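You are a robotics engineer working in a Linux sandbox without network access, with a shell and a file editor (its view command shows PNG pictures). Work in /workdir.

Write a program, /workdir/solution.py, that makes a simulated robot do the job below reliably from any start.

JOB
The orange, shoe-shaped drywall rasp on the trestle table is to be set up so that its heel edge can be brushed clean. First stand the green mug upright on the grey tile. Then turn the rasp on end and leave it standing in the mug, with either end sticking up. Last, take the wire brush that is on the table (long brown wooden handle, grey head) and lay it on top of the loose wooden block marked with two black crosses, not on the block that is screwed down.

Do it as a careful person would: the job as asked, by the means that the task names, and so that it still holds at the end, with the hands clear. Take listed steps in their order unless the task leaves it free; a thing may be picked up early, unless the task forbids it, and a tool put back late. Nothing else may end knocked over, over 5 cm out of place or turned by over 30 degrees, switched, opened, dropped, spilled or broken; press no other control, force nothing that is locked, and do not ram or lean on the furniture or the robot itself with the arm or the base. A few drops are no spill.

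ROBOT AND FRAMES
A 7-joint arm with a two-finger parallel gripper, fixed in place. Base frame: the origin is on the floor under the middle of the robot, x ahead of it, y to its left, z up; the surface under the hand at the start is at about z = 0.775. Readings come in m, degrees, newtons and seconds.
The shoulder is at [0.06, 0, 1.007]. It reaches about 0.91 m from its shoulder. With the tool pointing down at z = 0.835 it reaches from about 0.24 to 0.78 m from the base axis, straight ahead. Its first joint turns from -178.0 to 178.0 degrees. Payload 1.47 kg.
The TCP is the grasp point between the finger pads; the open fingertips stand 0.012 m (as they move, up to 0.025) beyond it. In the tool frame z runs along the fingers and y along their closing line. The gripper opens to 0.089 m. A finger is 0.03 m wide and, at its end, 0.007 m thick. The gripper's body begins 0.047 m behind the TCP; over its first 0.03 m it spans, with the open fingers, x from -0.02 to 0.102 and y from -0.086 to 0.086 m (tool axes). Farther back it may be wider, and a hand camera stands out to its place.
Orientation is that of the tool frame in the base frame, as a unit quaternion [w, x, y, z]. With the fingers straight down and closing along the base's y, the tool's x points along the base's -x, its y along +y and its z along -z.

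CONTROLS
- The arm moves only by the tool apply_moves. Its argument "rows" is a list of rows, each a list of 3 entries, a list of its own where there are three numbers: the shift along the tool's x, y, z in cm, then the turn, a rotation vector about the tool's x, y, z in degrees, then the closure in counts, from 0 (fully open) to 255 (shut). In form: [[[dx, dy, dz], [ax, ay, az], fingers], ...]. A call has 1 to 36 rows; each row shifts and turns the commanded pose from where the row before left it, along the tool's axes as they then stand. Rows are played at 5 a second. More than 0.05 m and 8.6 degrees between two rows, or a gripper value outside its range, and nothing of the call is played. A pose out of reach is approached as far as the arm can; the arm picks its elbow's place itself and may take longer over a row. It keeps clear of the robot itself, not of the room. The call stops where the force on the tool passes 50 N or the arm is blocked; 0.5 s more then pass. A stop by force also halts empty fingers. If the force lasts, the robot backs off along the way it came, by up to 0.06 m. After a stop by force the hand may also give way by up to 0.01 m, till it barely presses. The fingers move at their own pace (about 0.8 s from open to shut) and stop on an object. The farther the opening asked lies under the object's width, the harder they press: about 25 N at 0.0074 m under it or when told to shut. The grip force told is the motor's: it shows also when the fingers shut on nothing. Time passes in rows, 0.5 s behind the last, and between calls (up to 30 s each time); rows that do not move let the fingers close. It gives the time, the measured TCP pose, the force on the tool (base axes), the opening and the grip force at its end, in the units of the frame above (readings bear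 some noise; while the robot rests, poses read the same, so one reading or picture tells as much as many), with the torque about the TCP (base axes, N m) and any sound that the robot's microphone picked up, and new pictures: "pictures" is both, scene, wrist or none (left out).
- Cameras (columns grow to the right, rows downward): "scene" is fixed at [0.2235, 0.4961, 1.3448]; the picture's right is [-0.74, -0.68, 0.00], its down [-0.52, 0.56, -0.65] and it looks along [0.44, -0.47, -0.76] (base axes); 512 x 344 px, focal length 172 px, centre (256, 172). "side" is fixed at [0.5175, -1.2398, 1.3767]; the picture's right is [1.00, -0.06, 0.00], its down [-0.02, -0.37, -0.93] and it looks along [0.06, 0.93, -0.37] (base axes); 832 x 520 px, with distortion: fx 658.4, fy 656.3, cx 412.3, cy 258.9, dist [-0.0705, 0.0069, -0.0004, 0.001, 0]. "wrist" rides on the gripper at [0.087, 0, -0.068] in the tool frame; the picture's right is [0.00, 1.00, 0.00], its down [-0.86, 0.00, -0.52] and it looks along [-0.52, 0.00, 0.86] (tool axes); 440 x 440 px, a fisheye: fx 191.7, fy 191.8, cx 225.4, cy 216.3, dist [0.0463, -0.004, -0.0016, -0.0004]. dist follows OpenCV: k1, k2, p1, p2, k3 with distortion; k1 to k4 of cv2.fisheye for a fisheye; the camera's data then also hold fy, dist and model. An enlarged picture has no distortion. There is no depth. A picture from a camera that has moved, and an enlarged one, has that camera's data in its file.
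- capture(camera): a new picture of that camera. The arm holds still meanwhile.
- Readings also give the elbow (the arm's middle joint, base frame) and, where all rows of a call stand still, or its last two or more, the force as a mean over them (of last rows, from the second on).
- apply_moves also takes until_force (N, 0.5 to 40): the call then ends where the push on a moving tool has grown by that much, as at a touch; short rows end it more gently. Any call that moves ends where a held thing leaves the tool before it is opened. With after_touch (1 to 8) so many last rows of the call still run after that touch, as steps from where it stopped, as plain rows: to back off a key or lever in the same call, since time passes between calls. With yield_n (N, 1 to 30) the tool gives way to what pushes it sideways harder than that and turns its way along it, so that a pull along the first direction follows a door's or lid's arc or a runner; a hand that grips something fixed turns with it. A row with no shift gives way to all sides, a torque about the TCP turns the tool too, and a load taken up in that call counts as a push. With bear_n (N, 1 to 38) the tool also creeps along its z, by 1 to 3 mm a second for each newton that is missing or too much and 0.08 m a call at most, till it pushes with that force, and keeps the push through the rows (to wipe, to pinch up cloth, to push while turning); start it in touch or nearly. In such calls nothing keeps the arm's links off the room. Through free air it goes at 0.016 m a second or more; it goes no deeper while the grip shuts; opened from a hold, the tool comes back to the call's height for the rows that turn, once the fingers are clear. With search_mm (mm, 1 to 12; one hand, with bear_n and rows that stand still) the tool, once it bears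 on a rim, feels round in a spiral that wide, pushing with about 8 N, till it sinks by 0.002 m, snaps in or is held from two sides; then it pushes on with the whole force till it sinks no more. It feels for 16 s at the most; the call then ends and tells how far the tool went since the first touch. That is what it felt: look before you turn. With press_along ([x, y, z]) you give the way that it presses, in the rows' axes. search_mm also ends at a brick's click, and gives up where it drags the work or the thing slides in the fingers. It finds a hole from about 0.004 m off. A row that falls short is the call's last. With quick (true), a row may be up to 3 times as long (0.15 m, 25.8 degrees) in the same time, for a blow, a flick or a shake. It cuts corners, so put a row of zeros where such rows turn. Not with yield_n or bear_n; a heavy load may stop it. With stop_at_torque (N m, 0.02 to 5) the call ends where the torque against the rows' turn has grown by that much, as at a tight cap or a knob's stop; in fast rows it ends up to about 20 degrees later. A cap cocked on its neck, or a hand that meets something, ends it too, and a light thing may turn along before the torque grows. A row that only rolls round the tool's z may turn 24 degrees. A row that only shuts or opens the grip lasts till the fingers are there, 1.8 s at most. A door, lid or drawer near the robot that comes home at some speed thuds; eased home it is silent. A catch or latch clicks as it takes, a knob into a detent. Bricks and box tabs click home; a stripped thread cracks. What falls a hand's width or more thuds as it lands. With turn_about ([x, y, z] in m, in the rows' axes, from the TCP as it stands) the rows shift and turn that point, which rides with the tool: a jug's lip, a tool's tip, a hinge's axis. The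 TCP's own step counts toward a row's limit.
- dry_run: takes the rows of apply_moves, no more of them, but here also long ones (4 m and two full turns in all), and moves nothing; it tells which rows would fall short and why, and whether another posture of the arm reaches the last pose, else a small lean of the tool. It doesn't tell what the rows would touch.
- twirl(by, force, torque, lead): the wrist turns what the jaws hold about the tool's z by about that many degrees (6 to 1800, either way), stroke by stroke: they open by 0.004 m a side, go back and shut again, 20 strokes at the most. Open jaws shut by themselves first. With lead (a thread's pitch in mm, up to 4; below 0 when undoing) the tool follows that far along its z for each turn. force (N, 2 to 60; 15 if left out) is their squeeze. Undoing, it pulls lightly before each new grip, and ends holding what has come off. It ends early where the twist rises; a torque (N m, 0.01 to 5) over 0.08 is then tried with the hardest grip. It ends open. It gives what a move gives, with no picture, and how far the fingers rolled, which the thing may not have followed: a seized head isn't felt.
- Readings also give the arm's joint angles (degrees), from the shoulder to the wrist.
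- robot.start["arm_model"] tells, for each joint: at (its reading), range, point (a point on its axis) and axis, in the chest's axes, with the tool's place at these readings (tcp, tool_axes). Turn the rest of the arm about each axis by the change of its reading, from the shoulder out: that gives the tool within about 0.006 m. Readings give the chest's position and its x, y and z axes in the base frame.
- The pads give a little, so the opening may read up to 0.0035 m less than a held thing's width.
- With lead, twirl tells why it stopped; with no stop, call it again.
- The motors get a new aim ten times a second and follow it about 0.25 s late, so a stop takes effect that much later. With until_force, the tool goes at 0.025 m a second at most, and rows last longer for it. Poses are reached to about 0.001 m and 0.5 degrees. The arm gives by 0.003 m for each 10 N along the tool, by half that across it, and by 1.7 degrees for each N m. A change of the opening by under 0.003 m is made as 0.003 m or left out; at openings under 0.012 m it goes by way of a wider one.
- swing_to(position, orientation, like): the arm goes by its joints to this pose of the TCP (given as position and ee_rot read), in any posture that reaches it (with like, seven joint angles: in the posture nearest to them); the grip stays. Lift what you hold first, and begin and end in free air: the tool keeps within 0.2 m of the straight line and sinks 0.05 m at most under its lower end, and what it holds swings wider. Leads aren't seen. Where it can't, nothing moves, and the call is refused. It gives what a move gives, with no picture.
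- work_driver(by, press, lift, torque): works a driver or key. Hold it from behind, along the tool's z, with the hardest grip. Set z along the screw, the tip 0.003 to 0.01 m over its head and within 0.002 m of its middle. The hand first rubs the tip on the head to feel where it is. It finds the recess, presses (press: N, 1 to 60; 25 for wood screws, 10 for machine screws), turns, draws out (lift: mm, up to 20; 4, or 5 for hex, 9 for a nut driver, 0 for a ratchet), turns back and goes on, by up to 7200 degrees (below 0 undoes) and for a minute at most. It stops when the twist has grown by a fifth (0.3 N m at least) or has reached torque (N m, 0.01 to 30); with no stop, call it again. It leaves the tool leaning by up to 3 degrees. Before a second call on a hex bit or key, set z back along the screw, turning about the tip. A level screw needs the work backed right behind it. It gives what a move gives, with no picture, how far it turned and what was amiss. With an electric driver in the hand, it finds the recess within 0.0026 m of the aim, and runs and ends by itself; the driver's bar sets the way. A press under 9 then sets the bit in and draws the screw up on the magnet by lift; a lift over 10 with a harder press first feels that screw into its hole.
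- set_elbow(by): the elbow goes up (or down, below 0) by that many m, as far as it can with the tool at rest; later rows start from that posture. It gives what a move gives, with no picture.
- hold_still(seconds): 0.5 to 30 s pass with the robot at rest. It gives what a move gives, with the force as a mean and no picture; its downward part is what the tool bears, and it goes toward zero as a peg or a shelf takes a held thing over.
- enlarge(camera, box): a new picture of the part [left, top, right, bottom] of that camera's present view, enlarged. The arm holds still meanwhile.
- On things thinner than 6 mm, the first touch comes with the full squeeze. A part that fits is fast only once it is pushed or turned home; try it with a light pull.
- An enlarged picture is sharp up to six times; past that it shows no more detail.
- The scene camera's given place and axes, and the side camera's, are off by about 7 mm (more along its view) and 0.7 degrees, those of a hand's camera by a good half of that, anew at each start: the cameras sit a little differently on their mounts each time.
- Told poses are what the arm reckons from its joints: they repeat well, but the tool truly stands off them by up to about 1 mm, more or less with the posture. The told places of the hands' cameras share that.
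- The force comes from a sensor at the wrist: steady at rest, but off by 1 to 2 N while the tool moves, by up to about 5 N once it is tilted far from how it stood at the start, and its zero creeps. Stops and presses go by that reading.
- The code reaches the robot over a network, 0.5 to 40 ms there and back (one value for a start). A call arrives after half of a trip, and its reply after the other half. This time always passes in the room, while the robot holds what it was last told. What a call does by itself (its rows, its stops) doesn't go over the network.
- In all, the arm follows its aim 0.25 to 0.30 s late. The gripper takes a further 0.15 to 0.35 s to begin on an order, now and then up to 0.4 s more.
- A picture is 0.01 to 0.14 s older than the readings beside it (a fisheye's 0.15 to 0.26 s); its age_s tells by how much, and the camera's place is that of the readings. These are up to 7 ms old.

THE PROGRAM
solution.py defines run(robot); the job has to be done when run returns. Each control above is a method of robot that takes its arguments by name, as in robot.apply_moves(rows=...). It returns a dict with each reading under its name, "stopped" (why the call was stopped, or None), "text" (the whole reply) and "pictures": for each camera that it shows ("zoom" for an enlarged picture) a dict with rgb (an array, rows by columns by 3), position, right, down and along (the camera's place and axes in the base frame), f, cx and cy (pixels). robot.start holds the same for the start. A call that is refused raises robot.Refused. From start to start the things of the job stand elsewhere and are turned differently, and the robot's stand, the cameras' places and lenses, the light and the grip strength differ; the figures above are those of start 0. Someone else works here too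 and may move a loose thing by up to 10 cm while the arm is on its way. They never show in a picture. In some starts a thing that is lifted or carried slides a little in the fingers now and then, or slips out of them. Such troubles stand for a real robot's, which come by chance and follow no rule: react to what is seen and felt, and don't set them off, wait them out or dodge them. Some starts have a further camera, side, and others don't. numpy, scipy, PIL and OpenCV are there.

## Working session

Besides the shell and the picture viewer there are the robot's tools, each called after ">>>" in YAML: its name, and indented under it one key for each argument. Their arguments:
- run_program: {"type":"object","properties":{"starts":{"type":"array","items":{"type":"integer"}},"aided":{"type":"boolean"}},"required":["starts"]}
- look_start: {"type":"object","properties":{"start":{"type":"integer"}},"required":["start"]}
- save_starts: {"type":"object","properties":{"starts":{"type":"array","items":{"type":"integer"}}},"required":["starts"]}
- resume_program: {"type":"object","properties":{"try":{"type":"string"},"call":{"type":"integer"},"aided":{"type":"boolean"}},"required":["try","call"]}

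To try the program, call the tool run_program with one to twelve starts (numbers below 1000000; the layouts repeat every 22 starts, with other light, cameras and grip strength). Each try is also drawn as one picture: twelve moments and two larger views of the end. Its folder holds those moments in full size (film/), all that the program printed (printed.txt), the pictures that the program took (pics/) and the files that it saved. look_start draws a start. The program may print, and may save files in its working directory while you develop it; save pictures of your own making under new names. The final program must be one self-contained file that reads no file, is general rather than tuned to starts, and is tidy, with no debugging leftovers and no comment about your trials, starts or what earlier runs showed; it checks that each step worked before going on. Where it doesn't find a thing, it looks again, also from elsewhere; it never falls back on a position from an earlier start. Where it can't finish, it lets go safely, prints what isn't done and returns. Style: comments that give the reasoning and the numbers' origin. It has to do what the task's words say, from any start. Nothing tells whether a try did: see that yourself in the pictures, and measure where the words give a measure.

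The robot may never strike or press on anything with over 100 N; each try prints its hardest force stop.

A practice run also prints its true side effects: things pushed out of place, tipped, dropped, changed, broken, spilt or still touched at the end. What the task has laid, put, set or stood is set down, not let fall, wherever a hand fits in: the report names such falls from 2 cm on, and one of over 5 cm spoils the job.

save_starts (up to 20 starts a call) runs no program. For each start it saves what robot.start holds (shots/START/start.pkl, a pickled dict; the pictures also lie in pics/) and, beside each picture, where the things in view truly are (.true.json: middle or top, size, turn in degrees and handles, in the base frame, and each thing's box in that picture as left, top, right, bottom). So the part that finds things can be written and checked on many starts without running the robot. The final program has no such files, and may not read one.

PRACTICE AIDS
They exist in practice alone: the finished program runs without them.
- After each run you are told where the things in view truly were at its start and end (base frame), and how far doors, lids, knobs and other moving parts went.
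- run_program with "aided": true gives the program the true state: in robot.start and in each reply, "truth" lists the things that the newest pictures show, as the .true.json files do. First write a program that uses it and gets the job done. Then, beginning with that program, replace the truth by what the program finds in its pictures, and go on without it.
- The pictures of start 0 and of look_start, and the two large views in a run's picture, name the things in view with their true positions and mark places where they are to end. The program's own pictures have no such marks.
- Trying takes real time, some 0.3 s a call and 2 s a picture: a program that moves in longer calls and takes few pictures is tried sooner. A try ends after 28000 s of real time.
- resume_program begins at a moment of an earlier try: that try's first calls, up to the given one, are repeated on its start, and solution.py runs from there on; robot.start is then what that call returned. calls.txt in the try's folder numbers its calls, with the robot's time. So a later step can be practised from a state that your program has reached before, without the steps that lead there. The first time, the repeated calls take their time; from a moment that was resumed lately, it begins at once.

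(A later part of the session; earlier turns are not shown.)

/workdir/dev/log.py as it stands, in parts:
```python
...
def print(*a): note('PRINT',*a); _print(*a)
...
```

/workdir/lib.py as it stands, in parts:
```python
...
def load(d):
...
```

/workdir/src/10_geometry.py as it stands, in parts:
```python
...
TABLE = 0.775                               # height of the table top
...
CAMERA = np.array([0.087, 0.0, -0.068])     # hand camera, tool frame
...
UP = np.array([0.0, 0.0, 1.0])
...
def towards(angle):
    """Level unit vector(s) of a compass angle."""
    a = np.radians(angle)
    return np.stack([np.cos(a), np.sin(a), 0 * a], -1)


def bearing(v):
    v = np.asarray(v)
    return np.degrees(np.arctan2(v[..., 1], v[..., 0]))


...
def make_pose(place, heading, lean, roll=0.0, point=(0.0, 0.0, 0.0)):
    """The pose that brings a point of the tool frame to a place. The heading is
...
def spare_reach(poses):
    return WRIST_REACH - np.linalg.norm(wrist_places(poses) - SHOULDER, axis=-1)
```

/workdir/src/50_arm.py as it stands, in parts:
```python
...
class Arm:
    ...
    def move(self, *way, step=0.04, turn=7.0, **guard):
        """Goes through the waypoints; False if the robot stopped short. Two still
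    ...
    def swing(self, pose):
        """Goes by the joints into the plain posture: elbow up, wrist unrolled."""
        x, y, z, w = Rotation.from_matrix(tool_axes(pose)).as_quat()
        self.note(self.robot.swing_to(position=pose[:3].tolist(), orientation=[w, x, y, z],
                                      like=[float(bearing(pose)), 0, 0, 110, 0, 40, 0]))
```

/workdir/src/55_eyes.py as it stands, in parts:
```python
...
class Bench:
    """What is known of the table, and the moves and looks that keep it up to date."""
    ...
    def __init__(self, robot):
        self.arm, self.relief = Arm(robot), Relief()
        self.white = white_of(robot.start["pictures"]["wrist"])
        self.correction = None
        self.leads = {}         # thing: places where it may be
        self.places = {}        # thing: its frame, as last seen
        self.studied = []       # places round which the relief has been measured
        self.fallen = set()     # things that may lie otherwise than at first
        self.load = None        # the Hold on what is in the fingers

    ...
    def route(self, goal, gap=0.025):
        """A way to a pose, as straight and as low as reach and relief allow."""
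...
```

```bash
cd /workdir && head -c 2500 runs/010_start9/calls.txt; echo; grep -h ' dry ' runs/010_start*/notes.txt | grep -v 'dry ok' | cut -c1-360 | head -20; grep -E 'inhand|grip|touch|PRINT' runs/010_start1/notes.txt | cut -c1-220 | sed -n 12,60p
```

```text
1 3.2 s swing_to
2 6.6 s apply_moves
3 6.6 s capture
4 9.8 s apply_moves
5 9.8 s capture
6 13.5 s apply_moves
7 13.5 s capture
8 16.7 s apply_moves
9 16.7 s capture
10 20.3 s apply_moves
11 20.3 s capture
12 21.3 s apply_moves
13 23.2 s swing_to
14 29.1 s apply_moves
15 29.2 s capture
16 32.4 s apply_moves
17 32.4 s capture
18 36.0 s apply_moves
19 36.0 s capture
20 39.2 s apply_moves
21 39.2 s capture
22 42.8 s apply_moves
23 42.8 s capture
24 46.0 s apply_moves
25 46.0 s capture
26 49.6 s apply_moves
27 49.6 s capture
28 52.9 s apply_moves
29 52.9 s capture
30 56.5 s apply_moves
31 56.5 s capture
32 63.5 s apply_moves
33 63.5 s capture
34 67.0 s apply_moves
35 67.0 s capture
36 70.4 s apply_moves
37 70.4 s capture
38 73.8 s apply_moves
39 73.8 s capture
40 77.2 s apply_moves
41 77.2 s capture
42 80.6 s apply_moves
43 80.6 s capture
44 84.0 s apply_moves
45 84.0 s capture
46 100.8 s apply_moves
47 103.3 s apply_moves
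48 103.3 s capture
49 105.2 s apply_moves
50 105.2 s capture
51 107.4 s apply_moves
52 107.4 s capture
53 109.4 s apply_moves
54 109.4 s capture
55 111.7 s apply_moves
56 111.7 s capture
57 120.3 s apply_moves
58 120.4 s capture
59 122.2 s apply_moves
60 122.2 s capture
61 124.4 s apply_moves
62 124.4 s capture
63 126.4 s apply_moves
64 126.4 s capture
65 128.6 s apply_moves
66 128.7 s capture
67 137.7 s apply_moves
68 137.8 s capture
69 139.6 s apply_moves
70 139.6 s capture
71 141.8 s apply_moves
72 141.8 s capture
73 143.8 s apply_moves
74 143.9 s capture
75 146.1 s apply_moves
76 146.1 s capture
77 151.7 s dry_run
78 152.9 s apply_moves
79 155.9 s apply_moves
80 155.9 s capture
81 159.5 s apply_moves
82 159.5 s capture
83 161.1 s apply_moves
84 162.7 s apply_moves
85 163.0 s dry_run
86 168.8 s apply_moves
87 168.8 s capture
88 171.6 s apply_moves
89 173.6 s apply_moves
90 175.1 s apply_moves
91 176.9 s apply_moves
92 179.3 s apply_moves
93 179.3 s capture
94 182.5 s apply_moves
95 182.5 s capture
96 182.8 s dry_run
97 184.6 s apply_moves
98 188.0 s apply_moves
99 188.0 s capture
100 191.6 s apply_moves
101 191.6 s capture
102 193.6 s apply_moves
103 195.1 s apply_moves
104 195.4 s dry_run
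105 201.6 s apply_moves
106 201.6 s capture
107 206.8 s apply_moves
108 208.9 s apply_moves
109 210.6 s apply_moves
110 212.4 s apply_moves
111 219.8 s apply_moves
112 219.8 s capture
113 221.7 s apply_moves
114 221.7 s capture
115 228.8 s apply_moves
116 228.8 s capture
117 230.7 s apply_moves
118 230.7 s capture
119 232.9 s apply_moves
120 232.9 s capt
[c95 v36] inhand apply_moves t=180.3 d(tool)=[0.0, -0.0, 1.0] tilt 0 vs 0 foot 0.775 w 0.0387 F [-0.5, 0.2, 0.6] T [-0.02, -0.08, -0.01]
[c95 v36] touch True [0.0006, 0.0002, 0.0003, -0.0856, -0.0119, 0.0852] {'stopped': "stopped in row 7: the force on the tool changed by as much as was asked; the commanded pose now lies on the row's line, as far along as
[c106 v39] grip 0.0419 {'stopped': None, 't': 197.1, 'wrist_force': [-0.1, 0.2, 0.3], 'torque': [0.01, -0.03, -0.02], 'width': 0.0393, 'finger_force': 23.1, 'joint angles': [7.4, 54.0, -9.5, 71.1, -4.8, 32.5, 28.5]}
[c107 v39] inhand apply_moves t=198.6 d(tool)=[0.0, 0.0, 1.0] tilt 0 vs 0 foot 0.810 w 0.0393 F [-0.2, 0.1, -1.3] T [0.01, 0.02, -0.01]
[c109 v39] inhand apply_moves t=205.7 d(tool)=[-1.0, 0.0, 4.0] tilt 97 vs 90 foot 0.896 w 0.0387 F [-0.3, 0.1, -1.2] T [-0.05, -0.02, -0.02]
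[c111 v40] inhand apply_moves t=207.9 d(tool)=[-1.0, 0.0, 4.0] tilt 98 vs 90 foot 0.873 w 0.0387 F [0.0, -0.3, 0.3] T [-0.04, -0.03, 0.0]
[c111 v40] touch True [0.0003, 0.0, 0.0847, -0.1119, 0.0177, 0.0249] {'stopped': "stopped in row 8: the force on the tool changed by as much as was asked; the commanded pose now lies on the row's line, as far along as th
[c112 v40] inhand apply_moves t=209.3 d(tool)=[-1.0, 1.0, 4.0] tilt 97 vs 90 foot 0.896 w 0.0387 F [-0.3, -0.2, -0.9] T [-0.06, -0.03, -0.04]
[c112 v40] PRINT Trying again: the rasp did not come to bear at the right height.
[c113 v40] inhand apply_moves t=216.1 d(tool)=[-0.0, 0.0, 4.0] tilt 8 vs 0 foot 0.800 w 0.0387 F [-0.3, 0.2, -1.0] T [0.01, 0.03, -0.01]
[c114 v40] inhand apply_moves t=219.7 d(tool)=[1.0, 0.0, 2.0] tilt 0 vs 0 foot 0.775 w 0.0387 F [0.1, -0.1, 0.9] T [0.03, -0.01, 0.0]
[c125 v43] grip 0.0419 {'stopped': None, 't': 235.3, 'wrist_force': [0.2, -0.3, 0.5], 'torque': [0.04, 0.02, 0.01], 'width': 0.0387, 'finger_force': 22.7, 'joint angles': [7.2, 54.1, -9.0, 70.8, -5.4, 32.8, 28.4]}
[c126 v43] inhand apply_moves t=236.7 d(tool)=[-17.0, 2.0, 31.0] tilt 0 vs 0 foot 0.775 w 0.03 F [-0.3, -0.1, 0.1] T [0.03, -0.04, 0.01]
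[c126 v43] PRINT Trying again: the rasp slipped out of the fingers.
[c135 v46] grip 0.0419 {'stopped': None, 't': 249.8, 'wrist_force': [-0.1, 0.0, 0.2], 'torque': [-0.03, -0.05, 0.01], 'width': 0.0393, 'finger_force': 22.8, 'joint angles': [7.2, 53.8, -8.8, 71.0, -5.8, 33.0, 29.3]}
[c136 v46] inhand apply_moves t=251.1 d(tool)=[-17.0, 0.0, 31.0] tilt 0 vs 0 foot 0.775 w 0.03 F [-0.3, -0.1, -0.1] T [0.0, -0.04, 0.0]
[c136 v46] PRINT Trying again: the rasp slipped out of the fingers.
[c145 v49] grip 0.0419 {'stopped': None, 't': 265.0, 'wrist_force': [-0.1, 0.0, 0.1], 'torque': [0.02, 0.0, 0.0], 'width': 0.0387, 'finger_force': 27.4, 'joint angles': [5.8, 55.4, -6.8, 66.1, -4.4, 40.7, 28.1]}
[c146 v49] inhand apply_moves t=266.5 d(tool)=[-0.0, 1.0, 0.0] tilt 0 vs 0 foot 0.810 w 0.0387 F [-0.2, 0.0, -1.4] T [0.02, 0.02, 0.0]
[c148 v49] inhand apply_moves t=273.8 d(tool)=[4.0, -1.0, 0.0] tilt 91 vs 90 foot 0.895 w 0.0384 F [-0.2, 0.0, -1.2] T [-0.04, 0.0, -0.02]
[c150 v50] inhand apply_moves t=279.1 d(tool)=[3.0, -1.0, 0.0] tilt 91 vs 90 foot 0.797 w 0.0384 F [-0.2, 0.1, -1.0] T [-0.06, 0.0, -0.02]
[c151 v50] inhand apply_moves t=280.9 d(tool)=[3.0, -0.0, 0.0] tilt 92 vs 90 foot 0.790 w 0.0384 F [-0.3, 0.3, 0.5] T [0.03, 0.05, -0.01]
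[c151 v50] touch True [0.0011, 0.0003, 0.0016, -0.2762, -0.1696, 0.2227] {'stopped': "stopped in row 6: the force on the tool changed by as much as was asked; the commanded pose now lies on the row's line, as far along a
[c184 v64] grip 0.0220 {'stopped': None, 't': 349.0, 'wrist_force': [-0.2, -0.1, 0.8], 'torque': [0.02, -0.04, 0.02], 'width': 0.0219, 'finger_force': 28.0, 'joint angles': [-26.4, 19.5, -20.2, 130.3, -62.4, 45.4, 134.9]
[c185 v64] inhand apply_moves t=350.6 d(tool)=[1.0, 0.0, 3.0] tilt 0 vs 0 foot 0.809 w 0.0219 F [-0.3, 0.0, -0.8] T [0.01, -0.03, 0.01]
[c187 v64] inhand apply_moves t=357.4 d(tool)=[0.0, 1.0, 3.0] tilt 2 vs 0 foot 0.856 w 0.0219 F [-0.2, 0.0, -0.6] T [0.01, -0.01, 0.01]
[c189 v65] inhand apply_moves t=360.5 d(tool)=[0.0, 0.0, 3.0] tilt 3 vs 0 foot 0.813 w 0.0219 F [-0.5, 0.0, -0.8] T [0.01, -0.05, 0.03]
[c190 v65] inhand apply_moves t=362.2 d(tool)=[1.0, -0.0, 4.0] tilt 0 vs 0 foot 0.813 w 0.0219 F [-0.3, -0.3, 0.8] T [-0.02, -0.06, 0.02]
[c190 v65] touch True [0.0, 0.0006, 0.0023, 0.3666, 0.1985, 0.253] {'stopped': "stopped in row 6: the force on the tool changed by as much as was asked; the commanded pose now lies on the row's line, as far along as the 
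```

```bash
cd /workdir && grep -E 'c12[0-9] |c13[0-6] |c14[0-6] ' runs/010_start1/notes.txt | grep -v 'dry ok' | cut -c1-470; echo; grep -E 'c23[5-9] |c24[0-9] |c25[0-3] ' runs/010_start7/notes.txt | grep -v 'dry ok' | cut -c1-300; ls runs/010_start1
```

```text
[c122 v42] spot rasp F([862.8, -23.4, 775.0] rv[0.0, 0.0, 159.0]) 1.0000 ERR [-0.2, 1.6] 0.0 tilt 0
[c124 v43] spot rasp F([863.1, -23.7, 775.0] rv[0.0, 0.0, 159.3]) 0.8948 ERR [0.1, 1.3] 0.3 tilt 0
[c125 v43] grip 0.0419 {'stopped': None, 't': 235.3, 'wrist_force': [0.2, -0.3, 0.5], 'torque': [0.04, 0.02, 0.01], 'width': 0.0387, 'finger_force': 22.7, 'joint angles': [7.2, 54.1, -9.0, 70.8, -5.4, 32.8, 28.4]}
[c126 v43] STOP t: 236.7 | position: [0.8193, -0.0063, 0.8472] | ee_rot: [0.04, 0.96, -0.179, 0.212] | wrist_force: [-0.3, -0.1, 0.1] | mean force: [-0.11, 0.06, 0.34] | torque: [0.03, -0.04, 0.01] | width: 0.03 | finger_force: 0.1 | joint angles: [7.2, 50.8, -8.9, 70.5, -5.3, 36.3, 27.7] | elbow: [0.319, 0.025, 1.152] | joints allow a turn about the tool's z of: [170.0, -220.0] | chest position: [-0.0001, -0.0001, 1.007] | chest axes: 
[c126 v43] inhand apply_moves t=236.7 d(tool)=[-17.0, 2.0, 31.0] tilt 0 vs 0 foot 0.775 w 0.03 F [-0.3, -0.1, 0.1] T [0.03, -0.04, 0.01]
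[c126 v43] PRINT Trying again: the rasp slipped out of the fingers.
[c128 v44] spot rasp F([859.4, -22.0, 775.0] rv[0.0, 0.0, 158.0]) 1.0000 ERR [-0.6, 2.0] -0.0 tilt 0
[c128 v44] choose [0.8166, -0.0047, 0.8113, -22.0274, 25.0, 0.0] 0.0155
[c132 v45] spot rasp F([860.8, -22.7, 775.0] rv[0.0, 0.0, 158.5]) 1.0000 ERR [0.8, 1.3] 0.5 tilt 0
[c134 v46] spot rasp F([860.8, -22.7, 775.0] rv[0.0, 0.0, 158.5]) 0.9461 ERR [0.8, 1.3] 0.5 tilt 0
[c135 v46] grip 0.0419 {'stopped': None, 't': 249.8, 'wrist_force': [-0.1, 0.0, 0.2], 'torque': [-0.03, -0.05, 0.01], 'width': 0.0393, 'finger_force': 22.8, 'joint angles': [7.2, 53.8, -8.8, 71.0, -5.8, 33.0, 29.3]}
[c136 v46] STOP t: 251.1 | position: [0.8177, -0.0058, 0.8475] | ee_rot: [0.04, 0.959, -0.184, 0.212] | wrist_force: [-0.3, -0.1, -0.1] | mean force: [-0.16, -0.08, 0.32] | torque: [0.0, -0.04, 0.0] | width: 0.03 | finger_force: 0.0 | joint angles: [7.1, 50.4, -8.7, 71.1, -5.7, 36.0, 28.5] | elbow: [0.318, 0.0241, 1.1538] | joints allow a turn about the tool's z of: [170.0, -220.0] | chest position: [-0.0001, -0.0001, 1.007] | chest axe
[c136 v46] inhand apply_moves t=251.1 d(tool)=[-17.0, 0.0, 31.0] tilt 0 vs 0 foot 0.775 w 0.03 F [-0.3, -0.1, -0.1] T [0.0, -0.04, 0.0]
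[c136 v46] PRINT Trying again: the rasp slipped out of the fingers.
[c142 v48] spot rasp F([858.5, -21.1, 775.0] rv[0.0, 0.0, 157.7]) 1.0000 ERR [0.5, 0.9] 0.7 tilt 0
[c144 v49] spot rasp F([858.5, -21.1, 775.0] rv[0.0, 0.0, 157.4]) 0.9529 ERR [0.5, 0.9] 0.4 tilt 0
[c145 v49] grip 0.0419 {'stopped': None, 't': 265.0, 'wrist_force': [-0.1, 0.0, 0.1], 'torque': [0.02, 0.0, 0.0], 'width': 0.0387, 'finger_force': 27.4, 'joint angles': [5.8, 55.4, -6.8, 66.1, -4.4, 40.7, 28.1]}
[c146 v49] inhand apply_moves t=266.5 d(tool)=[-0.0, 1.0, 0.0] tilt 0 vs 0 foot 0.810 w 0.0387 F [-0.2, 0.0, -1.4] T [0.02, 0.02, 0.0]
[c146 v49] choose [0.6815, 0.0532, 0.9115, -100.0, -70.0079, 0.0] 0.0220

[c238 v105] spot rasp F([636.7, 580.8, 775.0] rv[0.0, 0.0, 2.5]) 1.0000 ERR [1.7, -1.2] -0.5 tilt 0
[c240 v106] spot rasp F([637.4, 580.8, 775.0] rv[0.0, 0.0, 2.5]) 1.0000 ERR [2.4, -1.2] -0.5 tilt 0
[c241 v106] grip 0.0419 {'stopped': None, 't': 451.8, 'wrist_force': [-0.4, 0.6, 1.2], 'torque': [-0.04, 0.0, -0.04], 'width': 0.0385, 'finger_force': 23.0, 'joint angles': [61.5, 62.7, -15.5, 57.7, -21.4, 41.3, 68.1]}
[c242 v106] STOP t: 453.3 | position: [0.5849, 0.5789, 0.8469] | ee_rot: [-0.006, 0.954, 0.021, 0.298] | wrist_force: [-0.4, 0.4, 1.4] | mean force: [-0.28, 0.31, 1.36] | torque: [-0.05, 0.07, -0.03] | width: 0.0295 | finger_force: 0.0 | joint angles: [61.4, 59.6, -15.0, 57.4, -21.0, 44.3, 66.2] | e
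[c242 v106] inhand apply_moves t=453.3 d(tool)=[-22.0, -0.0, 27.0] tilt 0 vs 0 foot 0.775 w 0.0295 F [-0.4, 0.4, 1.4] T [-0.05, 0.07, -0.03]
[c242 v106] PRINT Trying again: the rasp slipped out of the fingers.
[c244 v107] spot rasp F([635.0, 580.8, 775.0] rv[0.0, 0.0, 3.8]) 1.0000 ERR [1.0, -0.2] -0.2 tilt 0
[c244 v107] choose [0.5791, 0.5771, 0.8112, 3.8197, 30.0, 0.0] 0.0164
[c248 v108] spot rasp F([636.7, 579.5, 775.0] rv[0.0, 0.0, 3.5]) 1.0000 ERR [2.7, -1.5] -0.5 tilt 0
[c250 v109] spot rasp F([636.7, 579.8, 775.0] rv[0.0, 0.0, 3.8]) 1.0000 ERR [2.7, -1.2] -0.2 tilt 0
[c251 v109] grip 0.0419 {'stopped': None, 't': 468.2, 'wrist_force': [-0.3, 0.7, 1.3], 'torque': [-0.1, 0.01, -0.09], 'width': 0.0385, 'finger_force': 23.0, 'joint angles': [58.4, 62.3, -11.0, 55.7, -18.7, 44.7, 63.0]}
[c252 v109] inhand apply_moves t=469.7 d(tool)=[-2.0, -1.0, -1.0] tilt 0 vs 0 foot 0.810 w 0.0385 F [-0.3, 0.6, -0.4] T [-0.08, 0.09, -0.05]
[c252 v109] choose [0.4268, 0.5358, 0.9188, -50.0, -60.3081, -0.0] 0.0228
calls.txt
film
film.png
log.pkl
notes.txt
pics
printed.txt
relief.npz
solution.py
```

```bash
cd /workdir && cp solution.py keep_010.py && cat > solution.py <<'EOF'
def show(o):
    t=[t for t in o['truth'] if 'rasp' in t['name']][0]
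    print(round(o['t'],1),o['position'],o['width'],o['finger_force'],o['wrist_force'],o['torque'],t['centre'],t['tilt'],t['foot_top_z'],o['stopped'])
def run(robot):
    import numpy as np
    from scipy.spatial.transform import Rotation
    o=robot.apply_moves(rows=[[[0,0,0],[0,0,0],169]]*3); show(o)
    w,x,y,z=o['ee_rot']; R=Rotation.from_quat([x,y,z,w]).as_matrix()
    for i in range(8):
        o=robot.apply_moves(rows=[[(R.T@[0,0,0.5]).tolist(),[0,0,0],169]]); show(o)
EOF
```

```text
(no output)
```

>>> resume_program:
  try: "010_start1"
  call: 124
  aided: true

```text
start 1: the program ran to its end; ended at 242 s after 9 calls; force stops 0; side effects: table rasp0 is still touched; picture: runs/011_start1/film.png
truly, at the start (base frame, m): mug middle [0.256, -0.304, 0.822], turned 17.0 degrees; floor tile middle [0.696, 0.058, 0.779], turned -114.0 degrees; drywall rasp middle [0.863, -0.046, 0.798], turned -38.0 degrees; wire brush middle [0.276, -0.43, 0.788], turned 51.0 degrees; marked block middle [0.615, -0.629, 0.794], turned -35.0 degrees
truly, at the end (base frame, m): mug middle [0.694, 0.079, 0.831], turned 54.0 degrees; floor tile middle [0.696, 0.058, 0.779], turned -114.0 degrees; drywall rasp middle [0.859, -0.023, 0.809], turned -23.0 degrees; wire brush middle [0.276, -0.43, 0.788], turned 51.0 degrees; marked block middle [0.615, -0.629, 0.794], turned -35.0 degrees; first cleat screw middle [0.799, -0.12, 0.819], slid to 0.0 (shut 0.0, open 0.01); screwdriver middle [0.972, -0.003, 0.787], turned -43.0 degrees; second cleat screw middle [0.764, -0.155, 0.819], slid to 0.0 (shut 0.0, open 0.01); seam tape roll middle [0.955, -0.148, 0.799], turned -45.0 degrees; third cleat screw middle [0.728, -0.191, 0.808], slid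 to -0.0 (shut 0.0, open 0.016); wire nut middle [0.675, -0.244, 0.788], turned -45.0 degrees; wire nut middle [0.626, -0.23, 0.788], turned -45.0 degrees; single wall box middle [0.806, -0.311, 0.81], turned -35.0 degrees; screw gun chuck middle [0.644, -0.295, 0.807], turned to -0.0 degrees (shut 0.0, open 360.0); mesh tape roll middle [1.089, -0.226, 0.851], turned -45.0 degrees; screw box middle [0.898, -0.346, 0.872], turned -115.0 degrees
truly, parts that move: screw gun chuck turns from 0 (shut) to 360 (open) degrees: -0 at the start, -0 to -0 on the way, -0 at the end; screw gun direction switch slides from 0 (shut) to 8 (open) mm: 0 at the start, 0 to 0 on the way, 0 at the end; screw gun trigger slides from 0 (shut) to 8 (open) mm: -0 at the start, -0 to -0 on the way, -0 at the end; pack six release button turns from 0 (shut) to 12 (open) degrees: -0 at the start, -0 to -0 on the way, -0 at the end; table charger switch turns from 0 (shut) to 52 (open) degrees: -0 at the start, -0 to -0 on the way, -0 at the end; first cleat screw slides from 0 (shut) to 10 (open) mm: 0 at the start, 0 to 0 on the way, 0 at the end; second cleat screw slides from 0 (shut) to 10 (open) mm: 0 at the start, 0 to 0 on the way, 0 at the end; third cleat screw slides from 0 (shut) to 16 (open) mm: -0 at the start, -0 to -0 on the way, -0 at the end
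235.3 [0.8197, -0.0067, 0.8123] 0.0387 22.0 [0.0, -0.3, 0.4] [0.05, -0.01, 0.0] [0.863, -0.024, 0.798] 0 [0.775, 0.821] None
236.1 [0.8196, -0.0067, 0.817] 0.0387 22.6 [0.0, 0.3, -1.2] [-0.01, 0.05, -0.02] [0.863, -0.024, 0.803] 0 [0.779, 0.826] None
236.8 [0.8198, -0.0067, 0.8225] 0.0387 22.7 [0.0, 0.0, -1.5] [0.02, 0.04, -0.01] [0.863, -0.024, 0.808] 0 [0.785, 0.832] None
237.6 [0.8194, -0.0067, 0.8274] 0.0387 22.5 [-0.3, 0.0, -1.3] [0.02, 0.01, 0.0] [0.863, -0.024, 0.813] 0 [0.79, 0.837] None
238.5 [0.8197, -0.0063, 0.8335] 0.0351 11.9 [-0.1, 0.3, 0.6] [-0.03, -0.04, 0.02] [0.86, -0.023, 0.798] 0 [0.775, 0.821] None
239.8 [0.8197, -0.0065, 0.837] 0.0348 15.9 [0.0, 0.1, -0.8] [-0.01, -0.04, -0.02] [0.86, -0.023, 0.8] 2 [0.775, 0.826] None
240.6 [0.8199, -0.0066, 0.8425] 0.0348 14.8 [-0.1, 0.1, -0.6] [-0.01, -0.07, -0.02] [0.86, -0.023, 0.804] 4 [0.775, 0.832] None
241.3 [0.8197, -0.0067, 0.8473] 0.0345 15.0 [-0.5, 0.0, -0.6] [0.0, -0.06, -0.02] [0.859, -0.023, 0.806] 7 [0.775, 0.838] None
242.1 [0.8196, -0.0064, 0.8523] 0.0345 14.7 [-0.6, 0.1, -0.5] [-0.01, -0.09, -0.01] [0.859, -0.023, 0.809] 9 [0.775, 0.844] None
```

```bash
cd /workdir && cat > dev/e6.py <<'EOF'
def run(robot):
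    b=Bench(robot)
    print(b.arm.pose, b.arm.reply['joint angles'])
    for angle,turn in ((0,20),(22.5,-20)):
        spot=0.47*towards(angle)
        eye = spot + (TABLE + 0.385) * UP
        pose=make_pose(eye,angle+turn,14,point=CAMERA)
        way=b.route(pose); print(np.round(way,3)[::3])
        b.arm.move(*way,step=0.045); print(b.arm.reply['text'][:900])
    for angle,r,h in ((45,0.47,0.385),(67,0.47,0.385),(60,0.8,0.37),(42,0.8,0.37),(-20,0.8,0.37),(-40,0.47,0.385)):
        eye = r*towards(angle) + (TABLE + h) * UP
        poses = np.array([make_pose(eye, bearing(eye), lean, point=CAMERA) for lean in range(14, 46, 2)])
        pose=poses[np.argmax(spare_reach(poses) > 0.02)]
        b.arm.swing(pose); print(b.arm.reply['t'],np.round(b.arm.pose-pose,4),b.arm.reply['joint angles'])
        b.arm.move(pose); print('  ',b.arm.reply['t'],np.round(b.arm.pose-pose,4),b.arm.reply['joint angles'])
EOF
cat src/[1-5]*.py > solution.py; echo 'def note(*a): pass' >> solution.py; cat dev/e6.py >> solution.py; sed -i 's/self.white = white_of(robot.start\["pictures"\]\["wrist"\])/self.white=None/' solution.py; python3 - <<'EOF'
import pickle,numpy as np
V=pickle.load(open('runs/010_start9/log.pkl','rb'))
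for v in V[:8]: print(np.round(v['pose'],3))
EOF
```

```text
[-2.3000e-02 -4.0600e-01  1.0740e+00 -6.9816e+01  1.4022e+01 -2.1000e-02]
[  0.177  -0.367   1.073 -87.657  14.055  -0.207]
[  0.271  -0.304   1.073 -25.136  14.125  -0.028]
[  0.384  -0.134   1.073 -42.407  14.001   0.132]
[ 0.406 -0.023  1.073 20.066 13.98  -0.14 ]
[-2.3000e-02 -4.0600e-01  1.0710e+00 -6.9870e+01  1.3502e+01  3.2700e-01]
[  0.177  -0.366   1.072 -87.668  14.294  -0.292]
[  0.27   -0.304   1.073 -24.928  14.156  -0.166]
```

>>> resume_program:
  try: "010_start9"
  call: 11

```text
start 9: the program ran to its end; ended at 44 s after 14 calls; force stops 0; side effects: none; picture: runs/012_start9/film.png
truly, at the start (base frame, m): mug middle [0.415, -0.311, 0.822], turned 50.0 degrees; floor tile middle [0.672, 0.132, 0.779], turned 56.0 degrees; drywall rasp middle [0.824, -0.01, 0.798], turned -41.0 degrees; wire brush middle [0.151, -0.401, 0.788], turned -170.0 degrees; marked block middle [0.615, -0.629, 0.794], turned -35.0 degrees; battery pack middle [0.357, -0.597, 0.861], turned -135.0 degrees; pack six release button middle [0.317, -0.638, 0.86], turned to -0.0 degrees (shut 0.0, open 12.0); table charger switch middle [0.288, -0.641, 0.837], turned to -0.0 degrees (shut 0.0, open 52.0); carpenter pencil middle [0.417, -0.417, 0.779], turned 45.0 degrees; table charger middle [0.333, -0.615, 0.803], turned -135.0 degrees; chalk line reel middle [0.507, -0.515, 0.792], turned 15.0 degrees; screw gun middle [0.588, -0.389, 0.809], turned 30.0 degrees
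truly, at the end (base frame, m): mug middle [0.415, -0.311, 0.822], turned 50.0 degrees; floor tile middle [0.672, 0.132, 0.779], turned 56.0 degrees; drywall rasp middle [0.824, -0.01, 0.798], turned -41.0 degrees; wire brush middle [0.151, -0.401, 0.788], turned -170.0 degrees; marked block middle [0.615, -0.629, 0.794], turned -35.0 degrees; carpenter pencil middle [0.417, -0.417, 0.779], turned 45.0 degrees; screw gun middle [0.588, -0.389, 0.809], turned 30.0 degrees; screw gun direction switch middle [0.584, -0.374, 0.812], slid to 0.0 (shut 0.0, open 0.008); battery pack middle [0.357, -0.597, 0.861], turned -135.0 degrees; screw gun trigger middle [0.607, -0.389, 0.809], slid to -0.0 (shut 0.0, open 0.008); chalk line reel middle [0.507, -0.515, 0.792], turned 15.0 degrees; screw gun chuck middle [0.644, -0.295, 0.807], turned to -0.0 degrees (shut 0.0, open 360.0); wire nut middle [0.626, -0.23, 0.788], turned -45.0 degrees; pack six release button middle [0.317, -0.638, 0.86], turned to -0.0 degrees (shut 0.0, open 12.0); table charger middle [0.333, -0.615, 0.803], turned -135.0 degrees
truly, parts that move: pack six release button turns from 0 (shut) to 12 (open) degrees: -0 at the start, -0 to -0 on the way, -0 at the end; table charger switch turns from 0 (shut) to 52 (open) degrees: -0 at the start, -0 to -0 on the way, -0 at the end; screw gun direction switch slides from 0 (shut) to 8 (open) mm: 0 at the start, 0 to 0 on the way, 0 at the end; screw gun trigger slides from 0 (shut) to 8 (open) mm: -0 at the start, -0 to -0 on the way, -0 at the end; screw gun chuck turns from 0 (shut) to 360 (open) degrees: -0 at the start, -0 to -0 on the way, -0 at the end; second cleat screw slides from 0 (shut) to 10 (open) mm: 0 at the start, 0 to 0 on the way,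 0 at the end; first cleat screw slides from 0 (shut) to 10 (open) mm: 0 at the start, 0 to 0 on the way, 0 at the end; pack five release button turns from 0 (shut) to 12 (open) degrees: -0 at the start, -0 to -0 on the way, -0 at the end
 [0.04, 0.49, -0.39]
torque: [-0.07, -0.01, 0.0]
width: 0.0888
finger_force: 0.1
joint angles: [-46.0, -41.9, 26.5, 134.0, 27.9, 75.6, -49.0]
elbow: [-0.0349, 0.1319, 1.2559]
joints allow a turn about the tool's z of: [50.0, 0.0]
chest position: [0.0, -0.0002, 1.007]
chest axes: [[1.0, 0.0, 0.0], [0.0, 1.0, 0.0], [0.0, 0.0, 1.0]]
[[ 4.0600e-01 -2.4000e-02  1.0730e+00  2.0079e+01  1.4000e+01 -2.8000e-02]
 [ 3.9300e-01  4.3000e-02  1.0730e+00  1.4220e+01  1.4000e+01 -1.9000e-02]
 [ 3.8000e-01  1.1000e-01  1.0730e+00  8.3600e+00  1.4000e+01 -9.0000e-03]
 [ 3.6600e-01  1.7700e-01  1.0730e+00  2.5000e+00  1.4000e+01  0.0000e+00]]
t: 22.9
position: [0.4054, -0.0226, 1.0732]
ee_rot: [-0.021, 0.977, 0.173, 0.12]
wrist_force: [0.2, 0.4, -0.3]
torque: [-0.05, 0.02, 0.01]
width: 0.0888
finger_force: 0.1
joint angles: [-45.9, -42.1, 26.5, 134.1, 27.9, 75.7, -49.0]
elbow: [-0.0361, 0.1319, 1.2561]
out of reach, approached as far as the arm can: row 2 (row 2: the arm would meet the robot's body; short by 0.021 m and 2.0 degrees)
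joints allow a turn about the tool's z of: [50.0, 0.0]
chest position: [0.0, -0.0002, 1.007]
chest axes: [[1.0, 0.0, 0.0], [0.0, 1.0, 0.0], [0.0, 0.0, 1.0]]
25.7 [ 1.000e-04  2.000e-04 -2.000e-04  3.050e-02 -1.525e-01  1.053e-01] [48.9, -34.3, 3.0, 134.5, 0.2, 65.9, 6.5]
   26.8 [ 4.000e-04 -1.000e-04  1.000e-04  3.820e-02 -3.900e-03  1.668e-01] [48.8, -34.3, 3.0, 134.5, 0.3, 65.9, 6.4]
28.8 [ 0.0009 -0.0003 -0.0005 -0.2506  0.0801  0.0779] [69.7, -30.3, 5.3, 131.7, 0.9, 64.5, 7.5]
   30.7 [-0.0005  0.      0.0005  0.1711  0.1434  0.122 ] [69.8, -30.3, 5.3, 131.6, 1.0, 64.6, 7.1]
33.0 [ 5.000e-04 -1.000e-04 -3.000e-04 -1.462e-01  1.670e-02 -6.560e-02] [66.9, 37.9, -4.2, 54.1, 1.5, 72.1, 3.8]
   34.1 [-9.000e-04  1.000e-04  3.000e-04 -1.323e-01  7.340e-02  3.280e-02] [67.0, 37.7, -4.2, 54.4, 1.4, 71.9, 3.9]
36.1 [-0.001   0.0015 -0.0008  0.0427 -0.1407  0.2111] [44.6, 34.7, 1.8, 58.1, -1.9, 73.3, 4.3]
   38.1 [ 0.0008 -0.0014  0.0005  0.1195  0.3815 -0.3704] [44.6, 34.0, 1.6, 59.2, -2.3, 72.5, 4.2]
40.1 [-6.000e-04 -7.000e-04 -2.000e-04  9.340e-02 -7.060e-02  3.476e-01] [-20.1, 30.8, -3.0, 64.3, 2.6, 71.1, -3.1]
   41.2 [ 0.0006  0.0003  0.      0.0386  0.008  -0.1003] [-19.8, 30.8, -3.2, 64.2, 2.2, 71.0, -2.8]
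43.3 [-3.000e-04  1.000e-04  2.000e-04  2.612e-01  1.100e-01 -1.564e-01] [-45.2, -35.3, -1.5, 135.2, 0.7, 66.1, -7.0]
   44.5 [ 0.000e+00  1.000e-04  3.000e-04 -2.186e-01  1.436e-01 -2.054e-01] [-45.3, -35.2, -1.3, 135.1, 0.7, 66.1, -6.4]
```

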